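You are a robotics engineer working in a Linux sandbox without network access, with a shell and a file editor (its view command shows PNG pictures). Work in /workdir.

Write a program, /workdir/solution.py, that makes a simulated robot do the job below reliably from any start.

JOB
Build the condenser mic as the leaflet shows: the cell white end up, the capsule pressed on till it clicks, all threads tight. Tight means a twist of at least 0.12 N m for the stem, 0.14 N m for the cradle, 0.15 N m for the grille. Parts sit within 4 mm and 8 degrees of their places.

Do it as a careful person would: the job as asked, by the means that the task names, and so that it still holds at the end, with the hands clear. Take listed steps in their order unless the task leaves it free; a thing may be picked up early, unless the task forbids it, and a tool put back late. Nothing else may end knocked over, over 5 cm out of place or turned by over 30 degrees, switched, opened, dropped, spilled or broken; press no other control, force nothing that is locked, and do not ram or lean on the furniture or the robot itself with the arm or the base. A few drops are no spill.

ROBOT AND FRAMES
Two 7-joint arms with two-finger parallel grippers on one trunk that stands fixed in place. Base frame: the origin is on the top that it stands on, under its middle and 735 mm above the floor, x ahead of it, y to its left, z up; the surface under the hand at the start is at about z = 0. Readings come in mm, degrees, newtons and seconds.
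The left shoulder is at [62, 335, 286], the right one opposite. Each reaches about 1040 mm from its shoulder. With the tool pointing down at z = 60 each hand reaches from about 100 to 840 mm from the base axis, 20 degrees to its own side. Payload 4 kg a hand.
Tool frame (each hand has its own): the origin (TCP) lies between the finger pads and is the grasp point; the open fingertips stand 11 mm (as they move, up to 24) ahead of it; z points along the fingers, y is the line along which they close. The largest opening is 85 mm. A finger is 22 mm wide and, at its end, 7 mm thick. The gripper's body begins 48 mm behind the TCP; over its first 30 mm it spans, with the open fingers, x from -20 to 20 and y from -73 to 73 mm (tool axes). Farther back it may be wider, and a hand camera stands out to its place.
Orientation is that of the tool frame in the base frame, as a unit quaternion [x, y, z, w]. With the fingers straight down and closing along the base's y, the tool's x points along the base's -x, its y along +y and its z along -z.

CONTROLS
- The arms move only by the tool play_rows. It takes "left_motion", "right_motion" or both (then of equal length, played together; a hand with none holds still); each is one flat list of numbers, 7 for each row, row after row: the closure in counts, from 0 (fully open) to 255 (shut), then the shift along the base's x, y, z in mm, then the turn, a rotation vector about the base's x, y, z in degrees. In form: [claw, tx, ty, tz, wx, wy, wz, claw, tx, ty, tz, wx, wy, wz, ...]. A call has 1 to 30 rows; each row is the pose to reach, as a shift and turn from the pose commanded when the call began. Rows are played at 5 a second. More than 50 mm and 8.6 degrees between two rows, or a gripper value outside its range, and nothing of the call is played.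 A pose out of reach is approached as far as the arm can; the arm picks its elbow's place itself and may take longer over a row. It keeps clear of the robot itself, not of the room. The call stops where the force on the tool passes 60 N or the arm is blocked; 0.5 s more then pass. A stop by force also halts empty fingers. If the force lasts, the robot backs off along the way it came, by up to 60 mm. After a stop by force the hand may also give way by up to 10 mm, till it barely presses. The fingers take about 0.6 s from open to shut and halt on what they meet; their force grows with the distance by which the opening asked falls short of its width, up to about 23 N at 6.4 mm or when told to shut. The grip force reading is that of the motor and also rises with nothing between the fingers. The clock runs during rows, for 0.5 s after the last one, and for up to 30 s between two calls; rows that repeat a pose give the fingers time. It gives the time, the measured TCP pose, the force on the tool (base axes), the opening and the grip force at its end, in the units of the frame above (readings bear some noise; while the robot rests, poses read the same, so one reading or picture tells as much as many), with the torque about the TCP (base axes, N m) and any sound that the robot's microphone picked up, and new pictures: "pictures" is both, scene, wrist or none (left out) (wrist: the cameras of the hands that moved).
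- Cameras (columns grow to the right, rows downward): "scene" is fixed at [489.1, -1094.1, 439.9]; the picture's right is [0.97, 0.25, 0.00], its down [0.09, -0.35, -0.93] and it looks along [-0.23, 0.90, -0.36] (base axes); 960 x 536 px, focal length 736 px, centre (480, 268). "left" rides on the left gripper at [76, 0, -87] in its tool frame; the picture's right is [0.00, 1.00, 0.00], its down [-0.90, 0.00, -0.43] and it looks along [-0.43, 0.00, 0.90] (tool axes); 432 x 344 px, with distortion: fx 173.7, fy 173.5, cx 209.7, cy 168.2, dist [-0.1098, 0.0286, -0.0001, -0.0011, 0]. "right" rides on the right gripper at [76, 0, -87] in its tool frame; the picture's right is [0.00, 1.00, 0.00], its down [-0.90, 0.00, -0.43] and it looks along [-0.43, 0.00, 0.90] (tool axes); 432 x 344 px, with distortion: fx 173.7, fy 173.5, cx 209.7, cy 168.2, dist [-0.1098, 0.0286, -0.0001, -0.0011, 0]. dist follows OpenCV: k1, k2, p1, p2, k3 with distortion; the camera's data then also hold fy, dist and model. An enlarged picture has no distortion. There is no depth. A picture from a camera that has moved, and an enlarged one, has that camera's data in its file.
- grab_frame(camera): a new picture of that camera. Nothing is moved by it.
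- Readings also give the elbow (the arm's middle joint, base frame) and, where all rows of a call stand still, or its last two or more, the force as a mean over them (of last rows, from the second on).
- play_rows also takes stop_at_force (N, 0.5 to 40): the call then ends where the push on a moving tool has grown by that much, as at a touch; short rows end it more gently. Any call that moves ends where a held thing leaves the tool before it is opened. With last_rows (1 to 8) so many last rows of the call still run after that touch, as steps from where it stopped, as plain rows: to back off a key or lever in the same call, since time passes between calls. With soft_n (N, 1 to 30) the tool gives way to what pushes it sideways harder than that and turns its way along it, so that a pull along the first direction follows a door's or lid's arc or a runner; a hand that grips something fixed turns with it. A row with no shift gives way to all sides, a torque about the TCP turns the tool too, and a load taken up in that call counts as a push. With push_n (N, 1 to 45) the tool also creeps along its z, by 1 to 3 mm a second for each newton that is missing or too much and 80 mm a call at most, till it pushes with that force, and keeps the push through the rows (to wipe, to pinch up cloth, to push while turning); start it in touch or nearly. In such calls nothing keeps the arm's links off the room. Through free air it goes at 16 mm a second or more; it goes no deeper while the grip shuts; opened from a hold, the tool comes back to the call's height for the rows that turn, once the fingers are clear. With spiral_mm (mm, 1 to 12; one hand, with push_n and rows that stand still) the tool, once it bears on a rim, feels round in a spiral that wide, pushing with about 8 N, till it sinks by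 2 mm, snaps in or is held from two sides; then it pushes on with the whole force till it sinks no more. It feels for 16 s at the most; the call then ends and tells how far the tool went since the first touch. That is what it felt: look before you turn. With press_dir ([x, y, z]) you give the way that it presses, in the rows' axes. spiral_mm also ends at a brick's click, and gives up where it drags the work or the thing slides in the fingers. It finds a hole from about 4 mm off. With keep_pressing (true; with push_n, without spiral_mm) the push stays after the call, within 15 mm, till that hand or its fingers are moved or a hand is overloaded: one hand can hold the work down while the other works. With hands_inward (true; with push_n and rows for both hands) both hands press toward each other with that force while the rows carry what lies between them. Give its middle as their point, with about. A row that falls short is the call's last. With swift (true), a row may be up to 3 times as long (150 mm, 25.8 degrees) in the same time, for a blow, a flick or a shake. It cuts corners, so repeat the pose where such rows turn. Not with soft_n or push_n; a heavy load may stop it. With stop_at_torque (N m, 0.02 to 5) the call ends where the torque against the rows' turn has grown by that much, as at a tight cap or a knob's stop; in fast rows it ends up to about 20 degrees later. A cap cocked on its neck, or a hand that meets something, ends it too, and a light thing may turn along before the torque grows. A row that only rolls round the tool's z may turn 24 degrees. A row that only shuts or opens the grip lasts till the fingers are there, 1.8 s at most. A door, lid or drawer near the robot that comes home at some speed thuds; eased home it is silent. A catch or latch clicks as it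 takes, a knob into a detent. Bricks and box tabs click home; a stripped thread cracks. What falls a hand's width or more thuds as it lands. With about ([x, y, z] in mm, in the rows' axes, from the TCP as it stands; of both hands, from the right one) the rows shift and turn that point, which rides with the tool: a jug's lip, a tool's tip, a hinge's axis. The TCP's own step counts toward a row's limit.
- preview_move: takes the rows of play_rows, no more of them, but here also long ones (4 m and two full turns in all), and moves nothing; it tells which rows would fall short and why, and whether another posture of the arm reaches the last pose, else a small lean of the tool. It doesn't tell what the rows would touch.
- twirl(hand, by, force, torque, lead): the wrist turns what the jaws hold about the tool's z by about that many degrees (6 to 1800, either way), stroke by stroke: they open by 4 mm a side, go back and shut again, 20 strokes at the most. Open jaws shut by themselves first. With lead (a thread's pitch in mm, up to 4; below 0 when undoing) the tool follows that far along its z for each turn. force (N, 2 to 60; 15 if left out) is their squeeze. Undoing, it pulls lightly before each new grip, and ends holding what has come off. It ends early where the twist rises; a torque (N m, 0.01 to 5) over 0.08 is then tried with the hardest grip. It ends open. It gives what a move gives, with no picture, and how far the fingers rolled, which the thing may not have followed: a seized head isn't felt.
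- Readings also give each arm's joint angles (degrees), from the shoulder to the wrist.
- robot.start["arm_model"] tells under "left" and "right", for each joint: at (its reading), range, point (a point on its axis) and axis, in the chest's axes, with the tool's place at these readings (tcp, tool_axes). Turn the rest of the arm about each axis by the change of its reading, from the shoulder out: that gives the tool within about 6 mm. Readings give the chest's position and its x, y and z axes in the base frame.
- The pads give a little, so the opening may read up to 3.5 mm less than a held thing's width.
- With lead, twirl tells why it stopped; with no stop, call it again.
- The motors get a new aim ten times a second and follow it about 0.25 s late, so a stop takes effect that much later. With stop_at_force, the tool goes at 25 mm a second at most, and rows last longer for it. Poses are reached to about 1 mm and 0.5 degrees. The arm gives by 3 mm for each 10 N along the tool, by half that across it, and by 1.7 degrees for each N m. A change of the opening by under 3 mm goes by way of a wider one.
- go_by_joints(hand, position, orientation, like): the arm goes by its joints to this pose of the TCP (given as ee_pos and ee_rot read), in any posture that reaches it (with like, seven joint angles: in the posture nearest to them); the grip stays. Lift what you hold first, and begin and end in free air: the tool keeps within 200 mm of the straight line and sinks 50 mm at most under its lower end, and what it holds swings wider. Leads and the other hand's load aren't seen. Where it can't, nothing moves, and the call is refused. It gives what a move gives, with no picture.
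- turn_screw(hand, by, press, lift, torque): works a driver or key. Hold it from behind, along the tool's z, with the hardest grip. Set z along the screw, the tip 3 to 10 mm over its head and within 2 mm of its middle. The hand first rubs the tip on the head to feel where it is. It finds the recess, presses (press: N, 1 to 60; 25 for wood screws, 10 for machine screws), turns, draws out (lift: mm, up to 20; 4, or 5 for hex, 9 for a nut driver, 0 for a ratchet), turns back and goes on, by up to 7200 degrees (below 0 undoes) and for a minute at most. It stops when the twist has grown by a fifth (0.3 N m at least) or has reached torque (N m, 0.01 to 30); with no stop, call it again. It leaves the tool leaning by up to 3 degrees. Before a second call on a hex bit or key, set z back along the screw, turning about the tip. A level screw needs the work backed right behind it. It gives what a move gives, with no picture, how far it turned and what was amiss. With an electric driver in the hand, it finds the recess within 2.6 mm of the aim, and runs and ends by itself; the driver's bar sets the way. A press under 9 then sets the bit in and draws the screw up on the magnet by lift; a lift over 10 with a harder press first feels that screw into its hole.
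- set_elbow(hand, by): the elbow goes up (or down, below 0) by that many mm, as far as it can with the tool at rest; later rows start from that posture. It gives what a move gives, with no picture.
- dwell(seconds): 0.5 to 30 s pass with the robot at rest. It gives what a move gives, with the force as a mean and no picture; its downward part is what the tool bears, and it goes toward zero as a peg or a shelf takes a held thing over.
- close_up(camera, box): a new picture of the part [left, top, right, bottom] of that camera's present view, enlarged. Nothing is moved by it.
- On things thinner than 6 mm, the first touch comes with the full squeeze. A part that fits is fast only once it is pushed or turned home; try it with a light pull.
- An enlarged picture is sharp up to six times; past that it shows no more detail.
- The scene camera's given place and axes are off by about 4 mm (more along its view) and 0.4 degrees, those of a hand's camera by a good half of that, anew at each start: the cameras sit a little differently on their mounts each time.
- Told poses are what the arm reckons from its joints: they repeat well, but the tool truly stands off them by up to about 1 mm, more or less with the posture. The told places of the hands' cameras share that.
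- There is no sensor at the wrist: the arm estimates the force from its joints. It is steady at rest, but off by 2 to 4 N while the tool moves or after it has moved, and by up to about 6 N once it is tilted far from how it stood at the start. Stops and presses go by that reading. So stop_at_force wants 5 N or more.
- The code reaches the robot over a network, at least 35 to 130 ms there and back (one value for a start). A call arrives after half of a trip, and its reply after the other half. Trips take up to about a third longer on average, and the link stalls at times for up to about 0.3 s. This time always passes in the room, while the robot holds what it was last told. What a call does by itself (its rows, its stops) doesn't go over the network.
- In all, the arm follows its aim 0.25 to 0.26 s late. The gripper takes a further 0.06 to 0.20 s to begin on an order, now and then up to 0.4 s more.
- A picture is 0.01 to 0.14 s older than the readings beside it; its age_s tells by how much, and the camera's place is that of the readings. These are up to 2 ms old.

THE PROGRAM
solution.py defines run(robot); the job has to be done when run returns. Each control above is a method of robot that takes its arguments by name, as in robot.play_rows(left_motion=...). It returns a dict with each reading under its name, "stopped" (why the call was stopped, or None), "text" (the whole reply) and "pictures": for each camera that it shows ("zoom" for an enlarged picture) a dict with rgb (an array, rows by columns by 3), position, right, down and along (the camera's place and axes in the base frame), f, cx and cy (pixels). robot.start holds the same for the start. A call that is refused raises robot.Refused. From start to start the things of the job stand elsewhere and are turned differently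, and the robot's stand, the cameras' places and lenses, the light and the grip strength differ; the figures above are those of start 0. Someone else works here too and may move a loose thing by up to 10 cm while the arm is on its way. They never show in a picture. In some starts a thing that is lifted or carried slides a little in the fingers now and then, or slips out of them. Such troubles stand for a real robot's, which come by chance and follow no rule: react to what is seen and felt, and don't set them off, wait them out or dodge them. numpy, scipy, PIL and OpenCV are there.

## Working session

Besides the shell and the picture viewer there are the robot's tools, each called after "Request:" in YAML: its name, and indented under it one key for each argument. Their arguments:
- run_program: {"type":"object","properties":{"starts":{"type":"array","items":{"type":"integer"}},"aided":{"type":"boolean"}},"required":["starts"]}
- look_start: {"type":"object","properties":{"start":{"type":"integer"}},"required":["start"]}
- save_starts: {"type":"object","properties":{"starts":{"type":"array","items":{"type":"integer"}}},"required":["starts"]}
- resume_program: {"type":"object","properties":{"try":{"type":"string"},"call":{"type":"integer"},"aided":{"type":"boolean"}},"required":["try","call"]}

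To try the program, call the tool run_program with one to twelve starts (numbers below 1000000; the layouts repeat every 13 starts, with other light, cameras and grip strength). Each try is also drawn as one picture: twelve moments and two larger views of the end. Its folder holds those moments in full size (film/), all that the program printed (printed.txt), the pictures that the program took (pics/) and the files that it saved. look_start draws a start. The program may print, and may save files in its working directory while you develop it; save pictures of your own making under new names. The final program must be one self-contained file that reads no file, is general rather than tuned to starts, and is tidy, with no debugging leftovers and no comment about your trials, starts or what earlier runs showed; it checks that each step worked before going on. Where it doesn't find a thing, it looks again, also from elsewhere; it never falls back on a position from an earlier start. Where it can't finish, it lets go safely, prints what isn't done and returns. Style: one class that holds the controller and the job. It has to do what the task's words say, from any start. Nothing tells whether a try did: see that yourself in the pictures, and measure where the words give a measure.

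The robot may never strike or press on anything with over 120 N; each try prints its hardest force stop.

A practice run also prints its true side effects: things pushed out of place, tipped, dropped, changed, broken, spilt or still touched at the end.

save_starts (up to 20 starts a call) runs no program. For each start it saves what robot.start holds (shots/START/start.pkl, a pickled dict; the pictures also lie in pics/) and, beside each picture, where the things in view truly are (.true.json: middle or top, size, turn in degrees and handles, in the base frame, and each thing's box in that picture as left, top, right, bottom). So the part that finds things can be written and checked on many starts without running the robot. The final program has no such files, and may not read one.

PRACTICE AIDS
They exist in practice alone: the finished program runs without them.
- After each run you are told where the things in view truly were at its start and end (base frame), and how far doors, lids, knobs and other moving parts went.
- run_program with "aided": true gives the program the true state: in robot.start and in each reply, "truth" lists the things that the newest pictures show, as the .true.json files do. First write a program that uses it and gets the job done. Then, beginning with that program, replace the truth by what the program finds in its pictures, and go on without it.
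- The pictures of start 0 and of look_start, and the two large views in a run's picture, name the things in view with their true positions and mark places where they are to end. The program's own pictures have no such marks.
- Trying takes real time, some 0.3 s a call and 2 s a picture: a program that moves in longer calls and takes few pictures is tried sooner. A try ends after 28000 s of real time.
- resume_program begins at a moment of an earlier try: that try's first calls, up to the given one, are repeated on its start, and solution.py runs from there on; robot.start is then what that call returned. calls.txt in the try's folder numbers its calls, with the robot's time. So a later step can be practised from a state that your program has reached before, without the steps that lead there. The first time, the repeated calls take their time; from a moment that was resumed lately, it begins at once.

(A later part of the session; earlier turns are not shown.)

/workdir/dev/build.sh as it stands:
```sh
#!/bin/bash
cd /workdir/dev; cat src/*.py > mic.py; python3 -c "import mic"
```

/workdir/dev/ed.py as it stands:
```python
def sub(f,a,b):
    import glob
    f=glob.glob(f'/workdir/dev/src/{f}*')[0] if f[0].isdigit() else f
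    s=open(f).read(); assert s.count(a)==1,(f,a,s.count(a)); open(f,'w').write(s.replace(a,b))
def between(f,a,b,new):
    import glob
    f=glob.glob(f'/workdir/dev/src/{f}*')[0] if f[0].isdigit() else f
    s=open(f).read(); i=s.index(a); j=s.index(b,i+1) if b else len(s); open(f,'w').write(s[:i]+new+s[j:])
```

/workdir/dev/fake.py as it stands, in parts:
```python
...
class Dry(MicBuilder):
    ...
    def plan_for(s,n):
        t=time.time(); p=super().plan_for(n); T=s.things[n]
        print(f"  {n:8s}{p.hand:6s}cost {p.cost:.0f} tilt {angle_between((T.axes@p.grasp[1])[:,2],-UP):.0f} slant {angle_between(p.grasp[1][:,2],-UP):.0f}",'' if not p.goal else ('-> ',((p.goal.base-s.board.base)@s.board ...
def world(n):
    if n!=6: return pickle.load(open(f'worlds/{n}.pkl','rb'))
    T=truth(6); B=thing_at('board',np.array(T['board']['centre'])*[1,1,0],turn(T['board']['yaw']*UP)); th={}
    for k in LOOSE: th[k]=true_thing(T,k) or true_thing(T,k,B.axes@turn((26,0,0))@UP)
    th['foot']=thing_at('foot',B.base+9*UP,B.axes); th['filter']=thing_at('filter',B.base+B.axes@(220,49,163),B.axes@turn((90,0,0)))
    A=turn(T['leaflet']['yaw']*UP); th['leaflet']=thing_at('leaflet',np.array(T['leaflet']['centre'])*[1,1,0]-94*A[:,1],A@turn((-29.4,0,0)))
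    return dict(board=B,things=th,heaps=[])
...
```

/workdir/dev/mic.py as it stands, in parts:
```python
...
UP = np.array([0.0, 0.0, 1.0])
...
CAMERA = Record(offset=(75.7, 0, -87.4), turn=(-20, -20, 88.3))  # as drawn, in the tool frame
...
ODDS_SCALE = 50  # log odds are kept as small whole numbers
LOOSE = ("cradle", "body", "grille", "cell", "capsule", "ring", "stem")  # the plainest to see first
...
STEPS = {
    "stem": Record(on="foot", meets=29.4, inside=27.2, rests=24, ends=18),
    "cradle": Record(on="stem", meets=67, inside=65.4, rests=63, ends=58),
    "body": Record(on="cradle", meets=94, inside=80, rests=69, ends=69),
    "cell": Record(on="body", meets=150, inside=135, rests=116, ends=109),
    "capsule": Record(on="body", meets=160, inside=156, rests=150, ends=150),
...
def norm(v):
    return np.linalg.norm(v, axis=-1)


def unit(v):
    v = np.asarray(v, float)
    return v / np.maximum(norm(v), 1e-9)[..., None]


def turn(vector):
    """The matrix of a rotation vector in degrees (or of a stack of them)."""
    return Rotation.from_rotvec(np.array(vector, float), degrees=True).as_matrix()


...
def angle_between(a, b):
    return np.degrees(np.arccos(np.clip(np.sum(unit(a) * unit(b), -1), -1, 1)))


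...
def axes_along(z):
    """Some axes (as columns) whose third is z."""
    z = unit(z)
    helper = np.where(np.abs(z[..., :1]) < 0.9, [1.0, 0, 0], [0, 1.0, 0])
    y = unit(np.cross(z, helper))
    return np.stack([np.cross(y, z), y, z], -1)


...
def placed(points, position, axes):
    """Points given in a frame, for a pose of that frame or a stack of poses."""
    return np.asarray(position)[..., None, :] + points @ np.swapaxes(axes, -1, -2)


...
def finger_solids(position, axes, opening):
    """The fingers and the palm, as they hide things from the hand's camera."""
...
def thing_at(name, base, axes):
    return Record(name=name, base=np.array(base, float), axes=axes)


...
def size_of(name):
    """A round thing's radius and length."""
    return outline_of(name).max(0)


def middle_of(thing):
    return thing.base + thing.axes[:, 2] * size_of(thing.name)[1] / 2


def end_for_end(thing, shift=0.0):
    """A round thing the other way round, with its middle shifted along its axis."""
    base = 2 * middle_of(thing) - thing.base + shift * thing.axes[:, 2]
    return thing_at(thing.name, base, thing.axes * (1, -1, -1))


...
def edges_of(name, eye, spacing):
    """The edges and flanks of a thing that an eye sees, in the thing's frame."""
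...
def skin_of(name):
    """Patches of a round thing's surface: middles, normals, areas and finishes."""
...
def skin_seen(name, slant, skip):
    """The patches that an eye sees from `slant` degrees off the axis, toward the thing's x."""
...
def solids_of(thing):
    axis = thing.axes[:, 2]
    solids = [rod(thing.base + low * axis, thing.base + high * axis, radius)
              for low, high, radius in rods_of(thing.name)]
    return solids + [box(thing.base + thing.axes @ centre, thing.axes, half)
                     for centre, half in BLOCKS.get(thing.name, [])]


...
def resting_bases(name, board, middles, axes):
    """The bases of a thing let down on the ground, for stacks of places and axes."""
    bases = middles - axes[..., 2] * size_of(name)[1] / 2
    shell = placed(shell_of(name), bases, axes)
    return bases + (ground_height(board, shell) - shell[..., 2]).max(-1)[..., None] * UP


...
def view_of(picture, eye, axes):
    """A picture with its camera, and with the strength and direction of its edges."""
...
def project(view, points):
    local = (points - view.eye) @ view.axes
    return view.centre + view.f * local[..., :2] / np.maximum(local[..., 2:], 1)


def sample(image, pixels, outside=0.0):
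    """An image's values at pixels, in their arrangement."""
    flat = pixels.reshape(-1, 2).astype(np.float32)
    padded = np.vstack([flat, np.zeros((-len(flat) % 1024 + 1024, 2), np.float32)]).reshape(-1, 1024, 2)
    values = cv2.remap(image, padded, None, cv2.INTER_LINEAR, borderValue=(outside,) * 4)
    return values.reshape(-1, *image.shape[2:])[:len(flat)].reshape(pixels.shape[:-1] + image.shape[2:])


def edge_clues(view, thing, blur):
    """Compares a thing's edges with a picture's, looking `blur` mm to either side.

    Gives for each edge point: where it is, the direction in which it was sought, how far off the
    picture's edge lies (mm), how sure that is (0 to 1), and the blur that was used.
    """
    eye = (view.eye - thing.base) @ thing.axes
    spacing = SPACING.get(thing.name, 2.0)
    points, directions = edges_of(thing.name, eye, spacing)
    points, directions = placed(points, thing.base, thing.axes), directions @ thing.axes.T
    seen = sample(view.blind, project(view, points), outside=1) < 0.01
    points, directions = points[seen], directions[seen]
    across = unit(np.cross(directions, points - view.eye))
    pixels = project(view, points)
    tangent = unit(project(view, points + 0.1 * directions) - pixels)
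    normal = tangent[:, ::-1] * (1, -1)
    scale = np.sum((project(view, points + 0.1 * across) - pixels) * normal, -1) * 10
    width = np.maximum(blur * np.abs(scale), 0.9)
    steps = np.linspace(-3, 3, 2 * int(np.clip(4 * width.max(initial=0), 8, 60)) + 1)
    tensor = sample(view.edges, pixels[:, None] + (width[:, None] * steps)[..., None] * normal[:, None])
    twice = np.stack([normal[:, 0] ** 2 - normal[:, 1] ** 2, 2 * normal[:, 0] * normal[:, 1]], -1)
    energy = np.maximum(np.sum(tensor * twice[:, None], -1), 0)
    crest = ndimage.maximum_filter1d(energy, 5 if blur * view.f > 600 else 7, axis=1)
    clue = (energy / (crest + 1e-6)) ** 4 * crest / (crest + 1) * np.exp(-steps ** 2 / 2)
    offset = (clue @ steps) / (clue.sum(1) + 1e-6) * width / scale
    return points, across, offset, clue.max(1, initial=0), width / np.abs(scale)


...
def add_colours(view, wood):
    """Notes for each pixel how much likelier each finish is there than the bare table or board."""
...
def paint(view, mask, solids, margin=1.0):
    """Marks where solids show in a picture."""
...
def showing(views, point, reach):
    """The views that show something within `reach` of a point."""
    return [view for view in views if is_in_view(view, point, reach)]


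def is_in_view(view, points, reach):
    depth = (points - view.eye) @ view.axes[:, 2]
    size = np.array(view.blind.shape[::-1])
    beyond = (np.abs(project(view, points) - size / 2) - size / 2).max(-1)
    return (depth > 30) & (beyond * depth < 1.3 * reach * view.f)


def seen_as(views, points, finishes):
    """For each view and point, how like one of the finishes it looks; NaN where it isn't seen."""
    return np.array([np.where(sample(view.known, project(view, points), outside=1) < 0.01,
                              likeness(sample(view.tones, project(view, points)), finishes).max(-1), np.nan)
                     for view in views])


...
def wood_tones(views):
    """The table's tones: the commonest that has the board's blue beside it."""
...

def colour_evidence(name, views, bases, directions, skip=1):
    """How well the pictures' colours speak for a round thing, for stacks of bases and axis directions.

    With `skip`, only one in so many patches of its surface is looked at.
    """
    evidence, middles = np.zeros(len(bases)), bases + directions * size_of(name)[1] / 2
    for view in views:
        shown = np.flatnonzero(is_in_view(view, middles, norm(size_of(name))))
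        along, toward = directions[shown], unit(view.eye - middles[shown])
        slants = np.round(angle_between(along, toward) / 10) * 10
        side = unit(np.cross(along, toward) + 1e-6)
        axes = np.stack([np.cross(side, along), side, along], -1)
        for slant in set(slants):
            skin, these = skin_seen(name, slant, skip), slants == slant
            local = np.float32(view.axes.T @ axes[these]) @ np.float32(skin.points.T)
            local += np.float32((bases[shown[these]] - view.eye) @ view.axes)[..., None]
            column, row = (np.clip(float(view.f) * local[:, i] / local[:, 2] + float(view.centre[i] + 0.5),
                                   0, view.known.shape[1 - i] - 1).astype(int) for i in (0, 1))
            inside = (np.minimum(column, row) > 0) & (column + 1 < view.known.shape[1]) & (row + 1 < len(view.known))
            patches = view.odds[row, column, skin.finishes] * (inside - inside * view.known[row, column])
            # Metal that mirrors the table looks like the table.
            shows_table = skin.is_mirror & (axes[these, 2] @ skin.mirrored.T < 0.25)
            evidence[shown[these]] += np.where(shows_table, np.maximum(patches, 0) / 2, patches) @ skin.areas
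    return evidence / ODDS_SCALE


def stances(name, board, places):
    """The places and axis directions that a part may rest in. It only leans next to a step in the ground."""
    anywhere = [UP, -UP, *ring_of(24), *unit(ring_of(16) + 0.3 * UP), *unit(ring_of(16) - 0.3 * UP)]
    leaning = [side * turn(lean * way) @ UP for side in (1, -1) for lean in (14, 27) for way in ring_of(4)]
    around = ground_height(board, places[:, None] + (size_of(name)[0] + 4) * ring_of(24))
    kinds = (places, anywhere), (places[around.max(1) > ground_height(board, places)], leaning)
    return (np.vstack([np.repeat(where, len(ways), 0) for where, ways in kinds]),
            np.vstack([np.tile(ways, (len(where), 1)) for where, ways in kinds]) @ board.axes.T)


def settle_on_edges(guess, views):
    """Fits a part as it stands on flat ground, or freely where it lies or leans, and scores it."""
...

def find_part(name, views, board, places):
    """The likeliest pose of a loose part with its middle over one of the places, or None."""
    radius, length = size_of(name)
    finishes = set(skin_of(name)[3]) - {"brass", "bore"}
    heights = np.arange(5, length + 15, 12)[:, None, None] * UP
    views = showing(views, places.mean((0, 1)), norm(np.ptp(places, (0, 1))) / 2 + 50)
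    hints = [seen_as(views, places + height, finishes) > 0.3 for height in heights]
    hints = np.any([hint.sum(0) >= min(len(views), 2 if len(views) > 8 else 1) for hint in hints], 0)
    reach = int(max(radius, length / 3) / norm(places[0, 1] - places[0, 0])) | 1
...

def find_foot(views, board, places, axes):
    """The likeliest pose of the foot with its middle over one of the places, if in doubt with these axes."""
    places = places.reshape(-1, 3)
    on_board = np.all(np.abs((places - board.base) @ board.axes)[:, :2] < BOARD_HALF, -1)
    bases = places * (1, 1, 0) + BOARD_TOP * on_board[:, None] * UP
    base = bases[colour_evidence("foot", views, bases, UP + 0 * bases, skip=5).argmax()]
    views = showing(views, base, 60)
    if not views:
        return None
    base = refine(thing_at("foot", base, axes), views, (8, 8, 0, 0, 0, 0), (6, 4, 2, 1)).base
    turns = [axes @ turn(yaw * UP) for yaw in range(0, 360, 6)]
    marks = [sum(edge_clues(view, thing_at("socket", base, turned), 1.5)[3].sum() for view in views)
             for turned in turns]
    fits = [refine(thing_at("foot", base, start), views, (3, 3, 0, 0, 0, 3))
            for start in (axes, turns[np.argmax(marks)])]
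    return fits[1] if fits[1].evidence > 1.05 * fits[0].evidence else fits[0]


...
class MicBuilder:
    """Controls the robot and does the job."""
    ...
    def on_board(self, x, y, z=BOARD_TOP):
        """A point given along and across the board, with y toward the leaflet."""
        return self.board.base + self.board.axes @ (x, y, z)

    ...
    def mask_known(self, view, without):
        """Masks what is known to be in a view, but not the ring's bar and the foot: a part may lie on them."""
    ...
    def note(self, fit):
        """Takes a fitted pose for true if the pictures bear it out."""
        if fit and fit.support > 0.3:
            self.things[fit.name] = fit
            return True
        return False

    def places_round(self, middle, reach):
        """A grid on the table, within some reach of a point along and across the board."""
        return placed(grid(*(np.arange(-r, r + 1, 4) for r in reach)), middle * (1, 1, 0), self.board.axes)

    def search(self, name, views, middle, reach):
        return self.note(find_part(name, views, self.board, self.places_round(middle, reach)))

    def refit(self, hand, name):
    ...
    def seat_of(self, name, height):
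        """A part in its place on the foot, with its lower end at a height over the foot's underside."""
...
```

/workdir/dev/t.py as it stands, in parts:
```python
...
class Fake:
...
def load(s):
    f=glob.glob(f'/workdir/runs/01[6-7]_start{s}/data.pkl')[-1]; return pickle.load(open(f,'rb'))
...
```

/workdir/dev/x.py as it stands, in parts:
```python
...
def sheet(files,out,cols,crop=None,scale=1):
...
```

```bash
cd /workdir; cp solution.py dev/solution_025.py; ls runs/025_start45 runs/025_start45/pics | head -30; ls runs/025_start45/pics | wc -l; sed -n '215,250p' runs/025_start45/calls.txt | tr '\n' ';'; cat runs/025_start45/pics/*_zoom.json | head -c 700
```

```text
runs/025_start45:
calls.txt
film
film.png
pics
printed.txt
solution.py

runs/025_start45/pics:
000_left.json
000_left.png
000_right.json
000_right.png
000_scene.json
000_scene.png
002_zoom.json
002_zoom.png
003_zoom.json
003_zoom.png
005_zoom.json
005_zoom.png
006_zoom.json
006_zoom.png
007_scene.json
007_scene.png
008_zoom.json
008_zoom.png
009_zoom.json
009_zoom.png
016_zoom.json
306
215 325.0 s play_rows;216 328.0 s play_rows;217 329.4 s play_rows;218 330.2 s play_rows;219 331.4 s play_rows;220 332.5 s play_rows;221 334.8 s go_by_joints;222 335.8 s play_rows;223 337.1 s play_rows;224 338.5 s play_rows;225 341.1 s go_by_joints;226 341.1 s close_up;227 341.2 s close_up;228 341.3 s close_up;229 341.4 s close_up;230 341.5 s close_up;231 341.6 s close_up;232 341.7 s close_up;233 343.0 s play_rows;234 345.5 s go_by_joints;235 345.5 s close_up;236 345.6 s close_up;237 345.7 s close_up;238 345.8 s close_up;239 345.9 s close_up;240 346.0 s close_up;241 349.6 s go_by_joints;242 352.1 s go_by_joints;243 352.8 s play_rows;244 355.7 s go_by_joints;245 358.6 s go_by_joints;246 358.6 s close_up;247 358.7 s close_up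;248 358.8 s close_up;249 358.9 s close_up;250 359.0 s close_up;{"position": [465.9, -47.1, 404.3], "right": [0.0012, 1.0, -0.0002], "down": [0.9023, -0.0009, 0.4312], "along": [0.4313, -0.0008, -0.9023], "f": 799.5, "cx": 549.2, "cy": -54.5, "age_s": 0.037}{"position": [465.9, -47.1, 404.3], "right": [0.0012, 1.0, -0.0002], "down": [0.9023, -0.001, 0.4313], "along": [0.4313, -0.0008, -0.9023], "f": 798.9, "cx": -116.9, "cy": -57.3, "age_s": 0.051}{"position": [388.2, -621.4, 339.4], "right": [-0.0024, 1.0, -0.0006], "down": [0.9027, 0.0024, 0.4302], "along": [0.4302, 0.0005, -0.9027], "f": 799.5, "cx": 549.2, "cy": -54.5, "age_s": 0.032}{"position": [388.2, -621.4, 339.4], "right": [-0.0024, 1.0, -0.0006], "down": [0.9027, 0.0024, 0.4302], "along": [0.4
```

View /workdir/runs/025_start45/film.png

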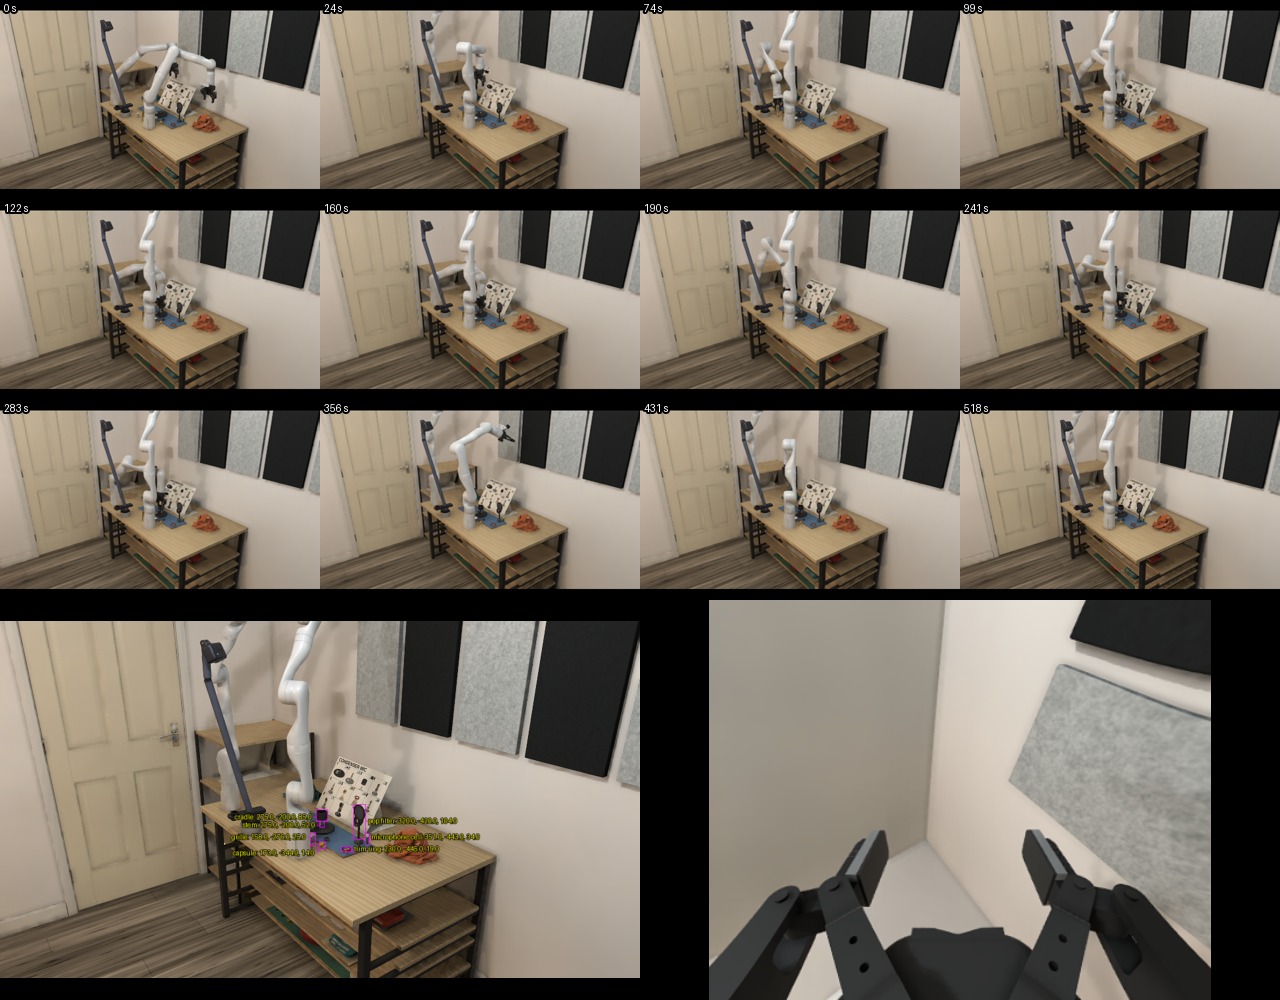

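```bash
cd /workdir/dev; export OMP_NUM_THREADS=1 OPENBLAS_NUM_THREADS=1; cat > rj.py <<'E'
"""views of a run without the harness: told camera poses"""
from t import *
def told_views(d,lo=0,hi=10**6):
    out=[]
    for f in sorted(glob.glob(f'/workdir/runs/{d}/pics/*_zoom.json'),key=lambda f:int(f.split('/')[-1].split('_')[0])):
        c=int(f.split('/')[-1].split('_')[0])
        if not lo<=c<=hi: continue
        j=json.load(open(f)); rgb=np.array(Image.open(f[:-4]+'png').convert('RGB')); A=np.array([j['right'],j['down'],j['along']]).T
        v=view_of(dict(j,rgb=rgb),np.array(j['position']),A); v.rgb=rgb; v.call=c
        T=A@turn(CAMERA.turn).T; v.tool=(v.eye-T@CAMERA.offset,T); out.append(v)
    return out
E
python3 - <<'E'
from rj import *
V=told_views('025_start45',200,330); p=np.array([121,-231,21.]); ims=[]
for v in V:
    u=project(v,p)
    if np.all(u>0) and np.all(u<(432,344)):
        im=v.rgb.copy(); cv2.circle(im,tuple(u.astype(int)),3,(255,0,255),-1); cv2.putText(im,str(v.call),(4,16),0,.6,(255,255,0)); ims.append(im)
print(len(ims)); sheet(ims[:9],'/workdir/pics/b45.png',3)
E
```

```text
11
```

View /workdir/pics/b45.png

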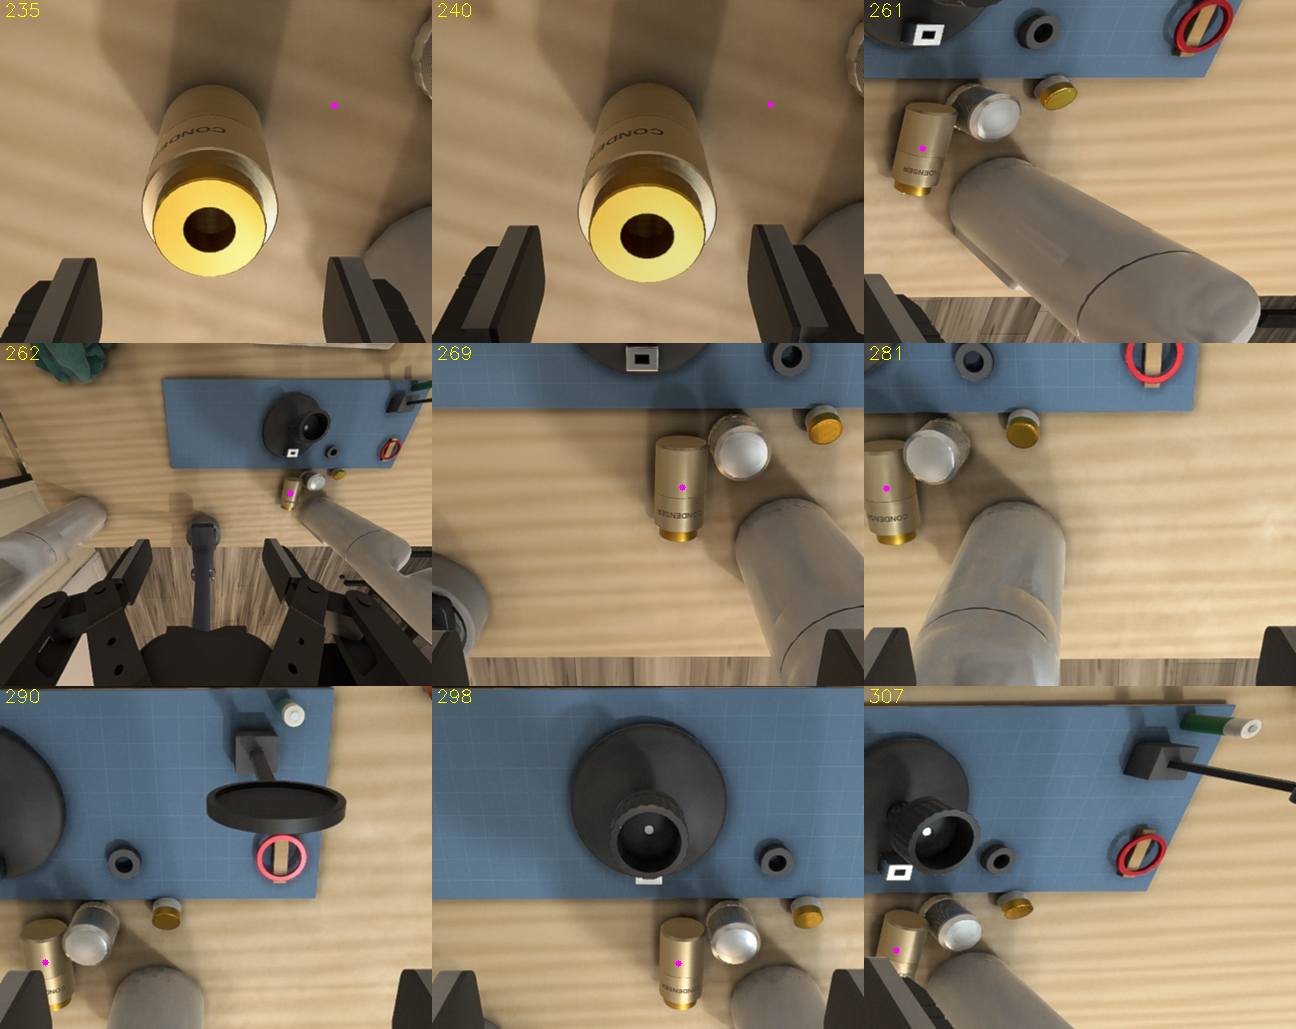

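```bash
cd /workdir/dev; python3 - <<'E'
from ed import *
between('47','def colour_evidence','def stances','''def aspects(name, view, bases, directions):
    """Sorts poses of a round thing by the slant at which a view shows them.

    Gives for each slant the poses' numbers, and their axes with x toward the eye.
    """
    middles = bases + directions * size_of(name)[1] / 2
    shown = np.flatnonzero(is_in_view(view, middles, norm(size_of(name))))
    along, toward = directions[shown], unit(view.eye - middles[shown])
    slants = np.round(angle_between(along, toward) / 10) * 10
    side = unit(np.cross(along, toward) + 1e-6)
    axes = np.stack([np.cross(side, along), side, along], -1)
    return [(slant, shown[slants == slant], axes[slants == slant]) for slant in set(slants)]


def colour_evidence(name, views, bases, directions, skip=1):
    """How well the pictures' colours speak for a round thing, for stacks of bases and axis directions.

    With `skip`, only one in so many patches of its surface is looked at.
    """
    evidence = np.zeros(len(bases))
    for view in views:
        for slant, these, axes in aspects(name, view, bases, directions):
            skin = skin_seen(name, slant, skip)
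            local = np.float32(view.axes.T @ axes) @ np.float32(skin.points.T)
            local += np.float32((bases[these] - view.eye) @ view.axes)[..., None]
            column, row = (np.clip(float(view.f) * local[:, i] / local[:, 2] + float(view.centre[i] + 0.5),
                                   0, view.known.shape[1 - i] - 1).astype(int) for i in (0, 1))
            inside = (np.minimum(column, row) > 0) & (column + 1 < view.known.shape[1]) & (row + 1 < len(view.known))
            patches = view.odds[row, column, skin.finishes] * (inside - inside * view.known[row, column])
            # Metal that mirrors the table looks like the table.
            shows_table = skin.is_mirror & (axes[:, 2] @ skin.mirrored.T < 0.25)
            evidence[these] += np.where(shows_table, np.maximum(patches, 0) / 2, patches) @ skin.areas
    return evidence / ODDS_SCALE


def edge_evidence(name, views, bases, directions):
    """How well the pictures' edges, softened, speak for a round thing in each of a stack of poses."""
    evidence = np.zeros(len(bases))
    for view in views:
        soft = cv2.GaussianBlur(view.edges * ((1 - view.known) / (norm(view.edges) + 1))[..., None], (0, 0), 3.5)
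        for slant, these, axes in aspects(name, view, bases, directions):
            points, ways = edges_of(name, turn((0, slant, 0)) @ (400 * UP), 8.0)
            pixels, ahead = (project(view, placed(each, bases[these], axes)) for each in (points, points + ways))
            normal = unit(ahead - pixels)[..., ::-1] * (1, -1)
            evidence[these] += np.sum(sample(soft, pixels) * doubled(normal), (1, 2))
    return evidence


''')
sub('45','''    twice = np.stack([normal[:, 0] ** 2 - normal[:, 1] ** 2, 2 * normal[:, 0] * normal[:, 1]], -1)
    energy = np.maximum(np.sum(tensor * twice[:, None], -1), 0)
''','''    energy = np.maximum(np.sum(tensor * doubled(normal)[:, None], -1), 0)
''')
sub('45','''def edge_clues(''','''def doubled(normal):
    """A direction in a picture at twice its angle, the way that a view's edges are kept."""
    across, down = np.moveaxis(normal, -1, 0)
    return np.stack([across ** 2 - down ** 2, 2 * across * down], -1)


def edge_clues(''')
between('47','def find_part','def find_foot','''def rested(name, board, middles, directions):
    """The bases of a part let down on the ground in a long stack of places and axis directions."""
    batches = zip(*(np.array_split(stack, len(middles) // 2000 + 1) for stack in (middles, directions)))
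    return np.vstack([resting_bases(name, board, where, axes_along(ways)) for where, ways in batches])


def in_batches(evidence_of, bases, directions):
    batches = zip(*(np.array_split(stack, len(bases) // 8000 + 1) for stack in (bases, directions)))
    return np.concatenate([evidence_of(*batch) for batch in batches])


def best_fit(name, views, bases, directions, evidence):
    """Fits a part from those of a stack of poses that have the most evidence. Gives the best fit, or None."""
    middles, stands = bases + directions * size_of(name)[1] / 2, np.abs(directions[:, 2]) > 0.999
    top, tried, fits = evidence.max(), np.zeros(len(bases)), []
    while len(fits) < 10 and evidence.max() > 0.35 * top > 0:
        i = evidence.argmax()
        near = showing(views, middles[i], size_of(name).sum())
        fits.append(settle_on_edges(thing_at(name, bases[i], axes_along(directions[i])), near))
        alike = (angle_between(directions, directions[i]) < 25) & (stands == stands[i])
        apart = norm((middles - middles[i])[:, :2])
        tried += apart < 30
        evidence[alike & (apart < 10) | (tried > 4)] = 0
    return max(fits, key=lambda fit: fit.score, default=None)


def find_by_colour(name, views, board, places):
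    """The likeliest pose of a loose part with its middle over one of the places, or None."""
    radius, length = size_of(name)
    finishes = set(skin_of(name)[3]) - {"brass", "bore"}
    heights = np.arange(5, length + 15, 12)[:, None, None] * UP
    hints = [seen_as(views, places + height, finishes) > 0.3 for height in heights]
    hints = np.any([hint.sum(0) >= min(len(views), 2 if len(views) > 8 else 1) for hint in hints], 0)
    reach = int(max(radius, length / 3) / norm(places[0, 1] - places[0, 0])) | 1
    middles, directions = stances(name, board, places[ndimage.uniform_filter(hints.astype(float), reach + 2) > 0.1])
    if not len(middles):
        return None
    bases = rested(name, board, middles, directions)
    rough = in_batches(functools.partial(colour_evidence, name, views, skip=7), bases, directions)
    bases, directions = (stack[np.argsort(-rough)[:4000]] for stack in (bases, directions))
    evidence = colour_evidence(name, views, bases, directions) * np.where(np.abs(directions[:, 2]) > 0.999, 1.25, 1)
    return best_fit(name, views, bases, directions, evidence * (evidence > 40))


def find_by_edges(name, views, board, places):
    """The same for a part that looks like the table. It is only sought where edges show at its height."""
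    places = places[::2, ::2]
    busy = sum(sample(cv2.blur(np.float32(norm(view.edges) > 1) * (1 - view.known), (55, 55)),
                      project(view, places + size_of(name)[0] * UP)) for view in views)
    middles, directions = stances(name, board, places.reshape(-1, 3)[np.argsort(-busy, None)[:1500]])
    bases = rested(name, board, middles, directions)
    return best_fit(name, views, bases, directions,
                    in_batches(functools.partial(edge_evidence, name, views), bases, directions))


''')
sub('60','''        return self.note(find_part(name, views, self.board, self.places_round(middle, reach)))
''','''        """Seeks a part round a place. The ring is the same either way up."""
        views, places = showing(views, middle, norm(reach) + 50), self.places_round(middle, reach)
        fit = find_by_colour(name, views, self.board, places)
        if name == "body" and not (fit and fit.support > 0.45):
            fit = max(filter(None, [fit, find_by_edges(name, views, self.board, places)]),
                      key=lambda each: each.evidence, default=None)
        return self.note(end_for_end(fit) if name == "ring" and fit and fit.axes[2, 2] < 0 else fit)
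''')
E
./build.sh; cat > t4.py <<'E'
from rj import *
from fake import world
W=world(6); m=MicBuilder(Fake(6)); m.board=W['board']; m.things=W['things']; m.board.foot=m.things['foot']
for n in('stem','cradle'): m.things[n]=m.seat_of(n,STEPS[n].ends); m.put_on.append(n)
V=[v for v in told_views('025_start45',250,380) if v.f>200]; print(len(V),[v.call for v in V[::6]])
for k in range(0,54,18):
    G=V[k:k+18]; wood=wood_tones(G)
    for v in G:
        paint(v,v.blind,finger_solids(*v.tool,85)); add_colours(v,wood); m.mask_known(v,without=LOOSE[1:6]+('filter',)); paint(v,v.known,solids_of(m.things['filter'])+solids_of(m.things['ring']),1.5)
    P=m.places_round(m.on_board(0,-10,0),(380,250))
    for f in (find_by_colour,find_by_edges):
        t=time.time(); g=f('body',G,m.board,P); print(f.__name__,g and (middle_of(g),g.axes[:,2],round(g.support,2),round(g.evidence),round(g.score)),f'{time.time()-t:.1f}s',flush=True)
m.things['body']=g; m.hand='left'
try: p=m.plan_for('body'); print(p.hand,p.cost,p.goal)
except Setback as e: print(e)
E
export OMP_NUM_THREADS=1 OPENBLAS_NUM_THREADS=1; python3 t4.py
```

```text
87 [256, 265, 277, 286, 294, 302, 311, 319, 327, 337, 345, 353, 362, 370, 378]
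find_by_colour (array([ 164.71, -316.45,   18.3 ]), array([-0.04, -0.99, -0.12]), np.float64(0.18), -90, 2819) 3.0s
find_by_edges (array([ 119.61, -228.59,   22.05]), array([-1.  ,  0.  , -0.04]), np.float64(0.52), 367, 7431) 18.1s
find_by_colour (array([ 156.96, -324.47,   40.7 ]), array([-0.71, -0.64,  0.3 ]), np.float64(0.11), -154, 3154) 2.2s
find_by_edges (array([ 376.77, -583.07,   28.72]), array([-0.02,  0.95,  0.3 ]), np.float64(0.31), 125, 989) 17.6s
find_by_colour (array([ 150.98, -360.36,   26.49]), array([ 0.69,  0.7 , -0.21]), np.float64(0.11), -209, 3268) 2.8s
find_by_edges (array([ 118.64, -233.2 ,   19.51]), array([-1.  ,  0.01, -0.  ]), np.float64(0.58), 438, 7471) 18.5s
left 132.90600739690737 namespace(name='body', base=array([230.,  20.,   9.]), axes=array([[-0.71, -0.71,  0.  ],
       [ 0.71, -0.71,  0.  ],
       [ 0.  ,  0.  ,  1.  ]]))
```

```bash
cd /workdir; ls; ls dev | head -80; cmp solution.py dev/solution_025.py && echo same; wc -l solution.py dev/src/*.py; diff -r dev/src dev/src_025 | head -250
```

```text
dev
pics
runs
shots
solution.py
start0
__pycache__
ba.py
build.sh
cal1.pkl
cal1.py
cal2.pkl
cal2.py
cal3.py
cal4.py
col.py
cstat.py
d11.py
d7.py
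dbg.py
dbgrun.py
det.py
e1.py
e2.py
e3.py
e4.py
e5.py
ed.py
ev.py
fake.py
ff.py
mic.py
o1.txt
o2.txt
rj.py
rs.py
solution_025.py
src
src_023
src_024pre
src_025
stat.pkl
stub.py
sv.py
t.py
t1.py
t2.py
t3.py
t4.py
tf.py
top.py
v.py
worlds
worlds_old
x.py
yaws.py
same
  2029 solution.py
    28 dev/src/10_head.py
   112 dev/src/20_kit.py
   197 dev/src/30_geometry.py
   189 dev/src/40_shapes.py
    91 dev/src/45_sight.py
   328 dev/src/47_find.py
    60 dev/src/48_grasps.py
   329 dev/src/50_motion.py
   283 dev/src/60_look.py
   199 dev/src/70_handle.py
   267 dev/src/80_job.py
  4112 total
diff -r dev/src/45_sight.py dev/src_025/45_sight.py
35,40d34
< def doubled(normal):
<     """A direction in a picture at twice its angle, the way that a view's edges are kept."""
<     across, down = np.moveaxis(normal, -1, 0)
<     return np.stack([across ** 2 - down ** 2, 2 * across * down], -1)
< 
< 
61c55,56
<     energy = np.maximum(np.sum(tensor * doubled(normal)[:, None], -1), 0)
---
>     twice = np.stack([normal[:, 0] ** 2 - normal[:, 1] ** 2, 2 * normal[:, 0] * normal[:, 1]], -1)
>     energy = np.maximum(np.sum(tensor * twice[:, None], -1), 0)
diff -r dev/src/47_find.py dev/src_025/47_find.py
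123,136d122
< def aspects(name, view, bases, directions):
<     """Sorts poses of a round thing by the slant at which a view shows them.
< 
<     Gives for each slant the poses' numbers, and their axes with x toward the eye.
<     """
<     middles = bases + directions * size_of(name)[1] / 2
<     shown = np.flatnonzero(is_in_view(view, middles, norm(size_of(name))))
<     along, toward = directions[shown], unit(view.eye - middles[shown])
<     slants = np.round(angle_between(along, toward) / 10) * 10
<     side = unit(np.cross(along, toward) + 1e-6)
<     axes = np.stack([np.cross(side, along), side, along], -1)
<     return [(slant, shown[slants == slant], axes[slants == slant]) for slant in set(slants)]
< 
< 
142c128
<     evidence = np.zeros(len(bases))
---
>     evidence, middles = np.zeros(len(bases)), bases + directions * size_of(name)[1] / 2
144,147c130,138
<         for slant, these, axes in aspects(name, view, bases, directions):
<             skin = skin_seen(name, slant, skip)
<             local = np.float32(view.axes.T @ axes) @ np.float32(skin.points.T)
<             local += np.float32((bases[these] - view.eye) @ view.axes)[..., None]
---
>         shown = np.flatnonzero(is_in_view(view, middles, norm(size_of(name))))
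>         along, toward = directions[shown], unit(view.eye - middles[shown])
>         slants = np.round(angle_between(along, toward) / 10) * 10
>         side = unit(np.cross(along, toward) + 1e-6)
>         axes = np.stack([np.cross(side, along), side, along], -1)
>         for slant in set(slants):
>             skin, these = skin_seen(name, slant, skip), slants == slant
>             local = np.float32(view.axes.T @ axes[these]) @ np.float32(skin.points.T)
>             local += np.float32((bases[shown[these]] - view.eye) @ view.axes)[..., None]
153,154c144,145
<             shows_table = skin.is_mirror & (axes[:, 2] @ skin.mirrored.T < 0.25)
<             evidence[these] += np.where(shows_table, np.maximum(patches, 0) / 2, patches) @ skin.areas
---
>             shows_table = skin.is_mirror & (axes[these, 2] @ skin.mirrored.T < 0.25)
>             evidence[shown[these]] += np.where(shows_table, np.maximum(patches, 0) / 2, patches) @ skin.areas
158,170d148
< def edge_evidence(name, views, bases, directions):
<     """How well the pictures' edges, softened, speak for a round thing in each of a stack of poses."""
<     evidence = np.zeros(len(bases))
<     for view in views:
<         soft = cv2.GaussianBlur(view.edges * ((1 - view.known) / (norm(view.edges) + 1))[..., None], (0, 0), 3.5)
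<         for slant, these, axes in aspects(name, view, bases, directions):
<             points, ways = edges_of(name, turn((0, slant, 0)) @ (400 * UP), 8.0)
<             pixels, ahead = (project(view, placed(each, bases[these], axes)) for each in (points, points + ways))
<             normal = unit(ahead - pixels)[..., ::-1] * (1, -1)
<             evidence[these] += np.sum(sample(soft, pixels) * doubled(normal), (1, 2))
<     return evidence
< 
< 
191,217c169
< def rested(name, board, middles, directions):
<     """The bases of a part let down on the ground in a long stack of places and axis directions."""
<     batches = zip(*(np.array_split(stack, len(middles) // 2000 + 1) for stack in (middles, directions)))
<     return np.vstack([resting_bases(name, board, where, axes_along(ways)) for where, ways in batches])
< 
< 
< def in_batches(evidence_of, bases, directions):
<     batches = zip(*(np.array_split(stack, len(bases) // 8000 + 1) for stack in (bases, directions)))
<     return np.concatenate([evidence_of(*batch) for batch in batches])
< 
< 
< def best_fit(name, views, bases, directions, evidence):
<     """Fits a part from those of a stack of poses that have the most evidence. Gives the best fit, or None."""
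<     middles, stands = bases + directions * size_of(name)[1] / 2, np.abs(directions[:, 2]) > 0.999
<     top, tried, fits = evidence.max(), np.zeros(len(bases)), []
<     while len(fits) < 10 and evidence.max() > 0.35 * top > 0:
<         i = evidence.argmax()
<         near = showing(views, middles[i], size_of(name).sum())
<         fits.append(settle_on_edges(thing_at(name, bases[i], axes_along(directions[i])), near))
<         alike = (angle_between(directions, directions[i]) < 25) & (stands == stands[i])
<         apart = norm((middles - middles[i])[:, :2])
<         tried += apart < 30
<         evidence[alike & (apart < 10) | (tried > 4)] = 0
<     return max(fits, key=lambda fit: fit.score, default=None)
< 
< 
< def find_by_colour(name, views, board, places):
---
> def find_part(name, views, board, places):
221a174
>     views = showing(views, places.mean((0, 1)), norm(np.ptp(places, (0, 1))) / 2 + 50)
225c178,179
<     middles, directions = stances(name, board, places[ndimage.uniform_filter(hints.astype(float), reach + 2) > 0.1])
---
>     places = places[ndimage.uniform_filter(hints.astype(float), reach + 2) > 0.1]
>     middles, directions = stances(name, board, places)
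228,243c182,200
<     bases = rested(name, board, middles, directions)
<     rough = in_batches(functools.partial(colour_evidence, name, views, skip=7), bases, directions)
<     bases, directions = (stack[np.argsort(-rough)[:4000]] for stack in (bases, directions))
<     evidence = colour_evidence(name, views, bases, directions) * np.where(np.abs(directions[:, 2]) > 0.999, 1.25, 1)
<     return best_fit(name, views, bases, directions, evidence * (evidence > 40))
< 
< 
< def find_by_edges(name, views, board, places):
<     """The same for a part that looks like the table. It is only sought where edges show at its height."""
<     places = places[::2, ::2]
<     busy = sum(sample(cv2.blur(np.float32(norm(view.edges) > 1) * (1 - view.known), (55, 55)),
<                       project(view, places + size_of(name)[0] * UP)) for view in views)
<     middles, directions = stances(name, board, places.reshape(-1, 3)[np.argsort(-busy, None)[:1500]])
<     bases = rested(name, board, middles, directions)
<     return best_fit(name, views, bases, directions,
<                     in_batches(functools.partial(edge_evidence, name, views), bases, directions))
---
>     bases, rough = np.zeros_like(middles), np.zeros(len(middles))
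>     for some in np.array_split(np.arange(len(middles)), len(middles) // 2000 + 1):
>         bases[some] = resting_bases(name, board, middles[some], axes_along(directions[some]))
>         rough[some] = colour_evidence(name, views, bases[some], directions[some], skip=7)
>     likeliest = np.argsort(-rough)[:4000]
>     middles, directions, bases = middles[likeliest], directions[likeliest], bases[likeliest]
>     evidence, fits = colour_evidence(name, views, bases, directions), []
>     evidence *= np.where(np.abs(directions[:, 2]) > 0.999, 1.25, 1)
>     top, tried = evidence.max(), np.zeros(len(middles))
>     while len(fits) < 10 and evidence.max() > max(0.35 * top, 40):
>         i = evidence.argmax()
>         near = showing(views, middles[i], length + radius)
>         fits.append(settle_on_edges(thing_at(name, bases[i], axes_along(directions[i])), near))
>         alike = (angle_between(directions, directions[i]) < 25) & (
>             (np.abs(directions[:, 2]) > 0.999) == (abs(directions[i, 2]) > 0.999))
>         apart = norm(middles - middles[i])
>         tried += apart < 30
>         evidence[alike & (apart < 10) | (tried > 4)] = 0
>     return max(fits, key=lambda fit: fit.score, default=None)
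diff -r dev/src/60_look.py dev/src_025/60_look.py
136,142c136
<         """Seeks a part round a place. The ring is the same either way up."""
<         views, places = showing(views, middle, norm(reach) + 50), self.places_round(middle, reach)
<         fit = find_by_colour(name, views, self.board, places)
<         if name == "body" and not (fit and fit.support > 0.45):
<             fit = max(filter(None, [fit, find_by_edges(name, views, self.board, places)]),
<                       key=lambda each: each.evidence, default=None)
<         return self.note(end_for_end(fit) if name == "ring" and fit and fit.axes[2, 2] < 0 else fit)
---
>         return self.note(find_part(name, views, self.board, self.places_round(middle, reach)))
```

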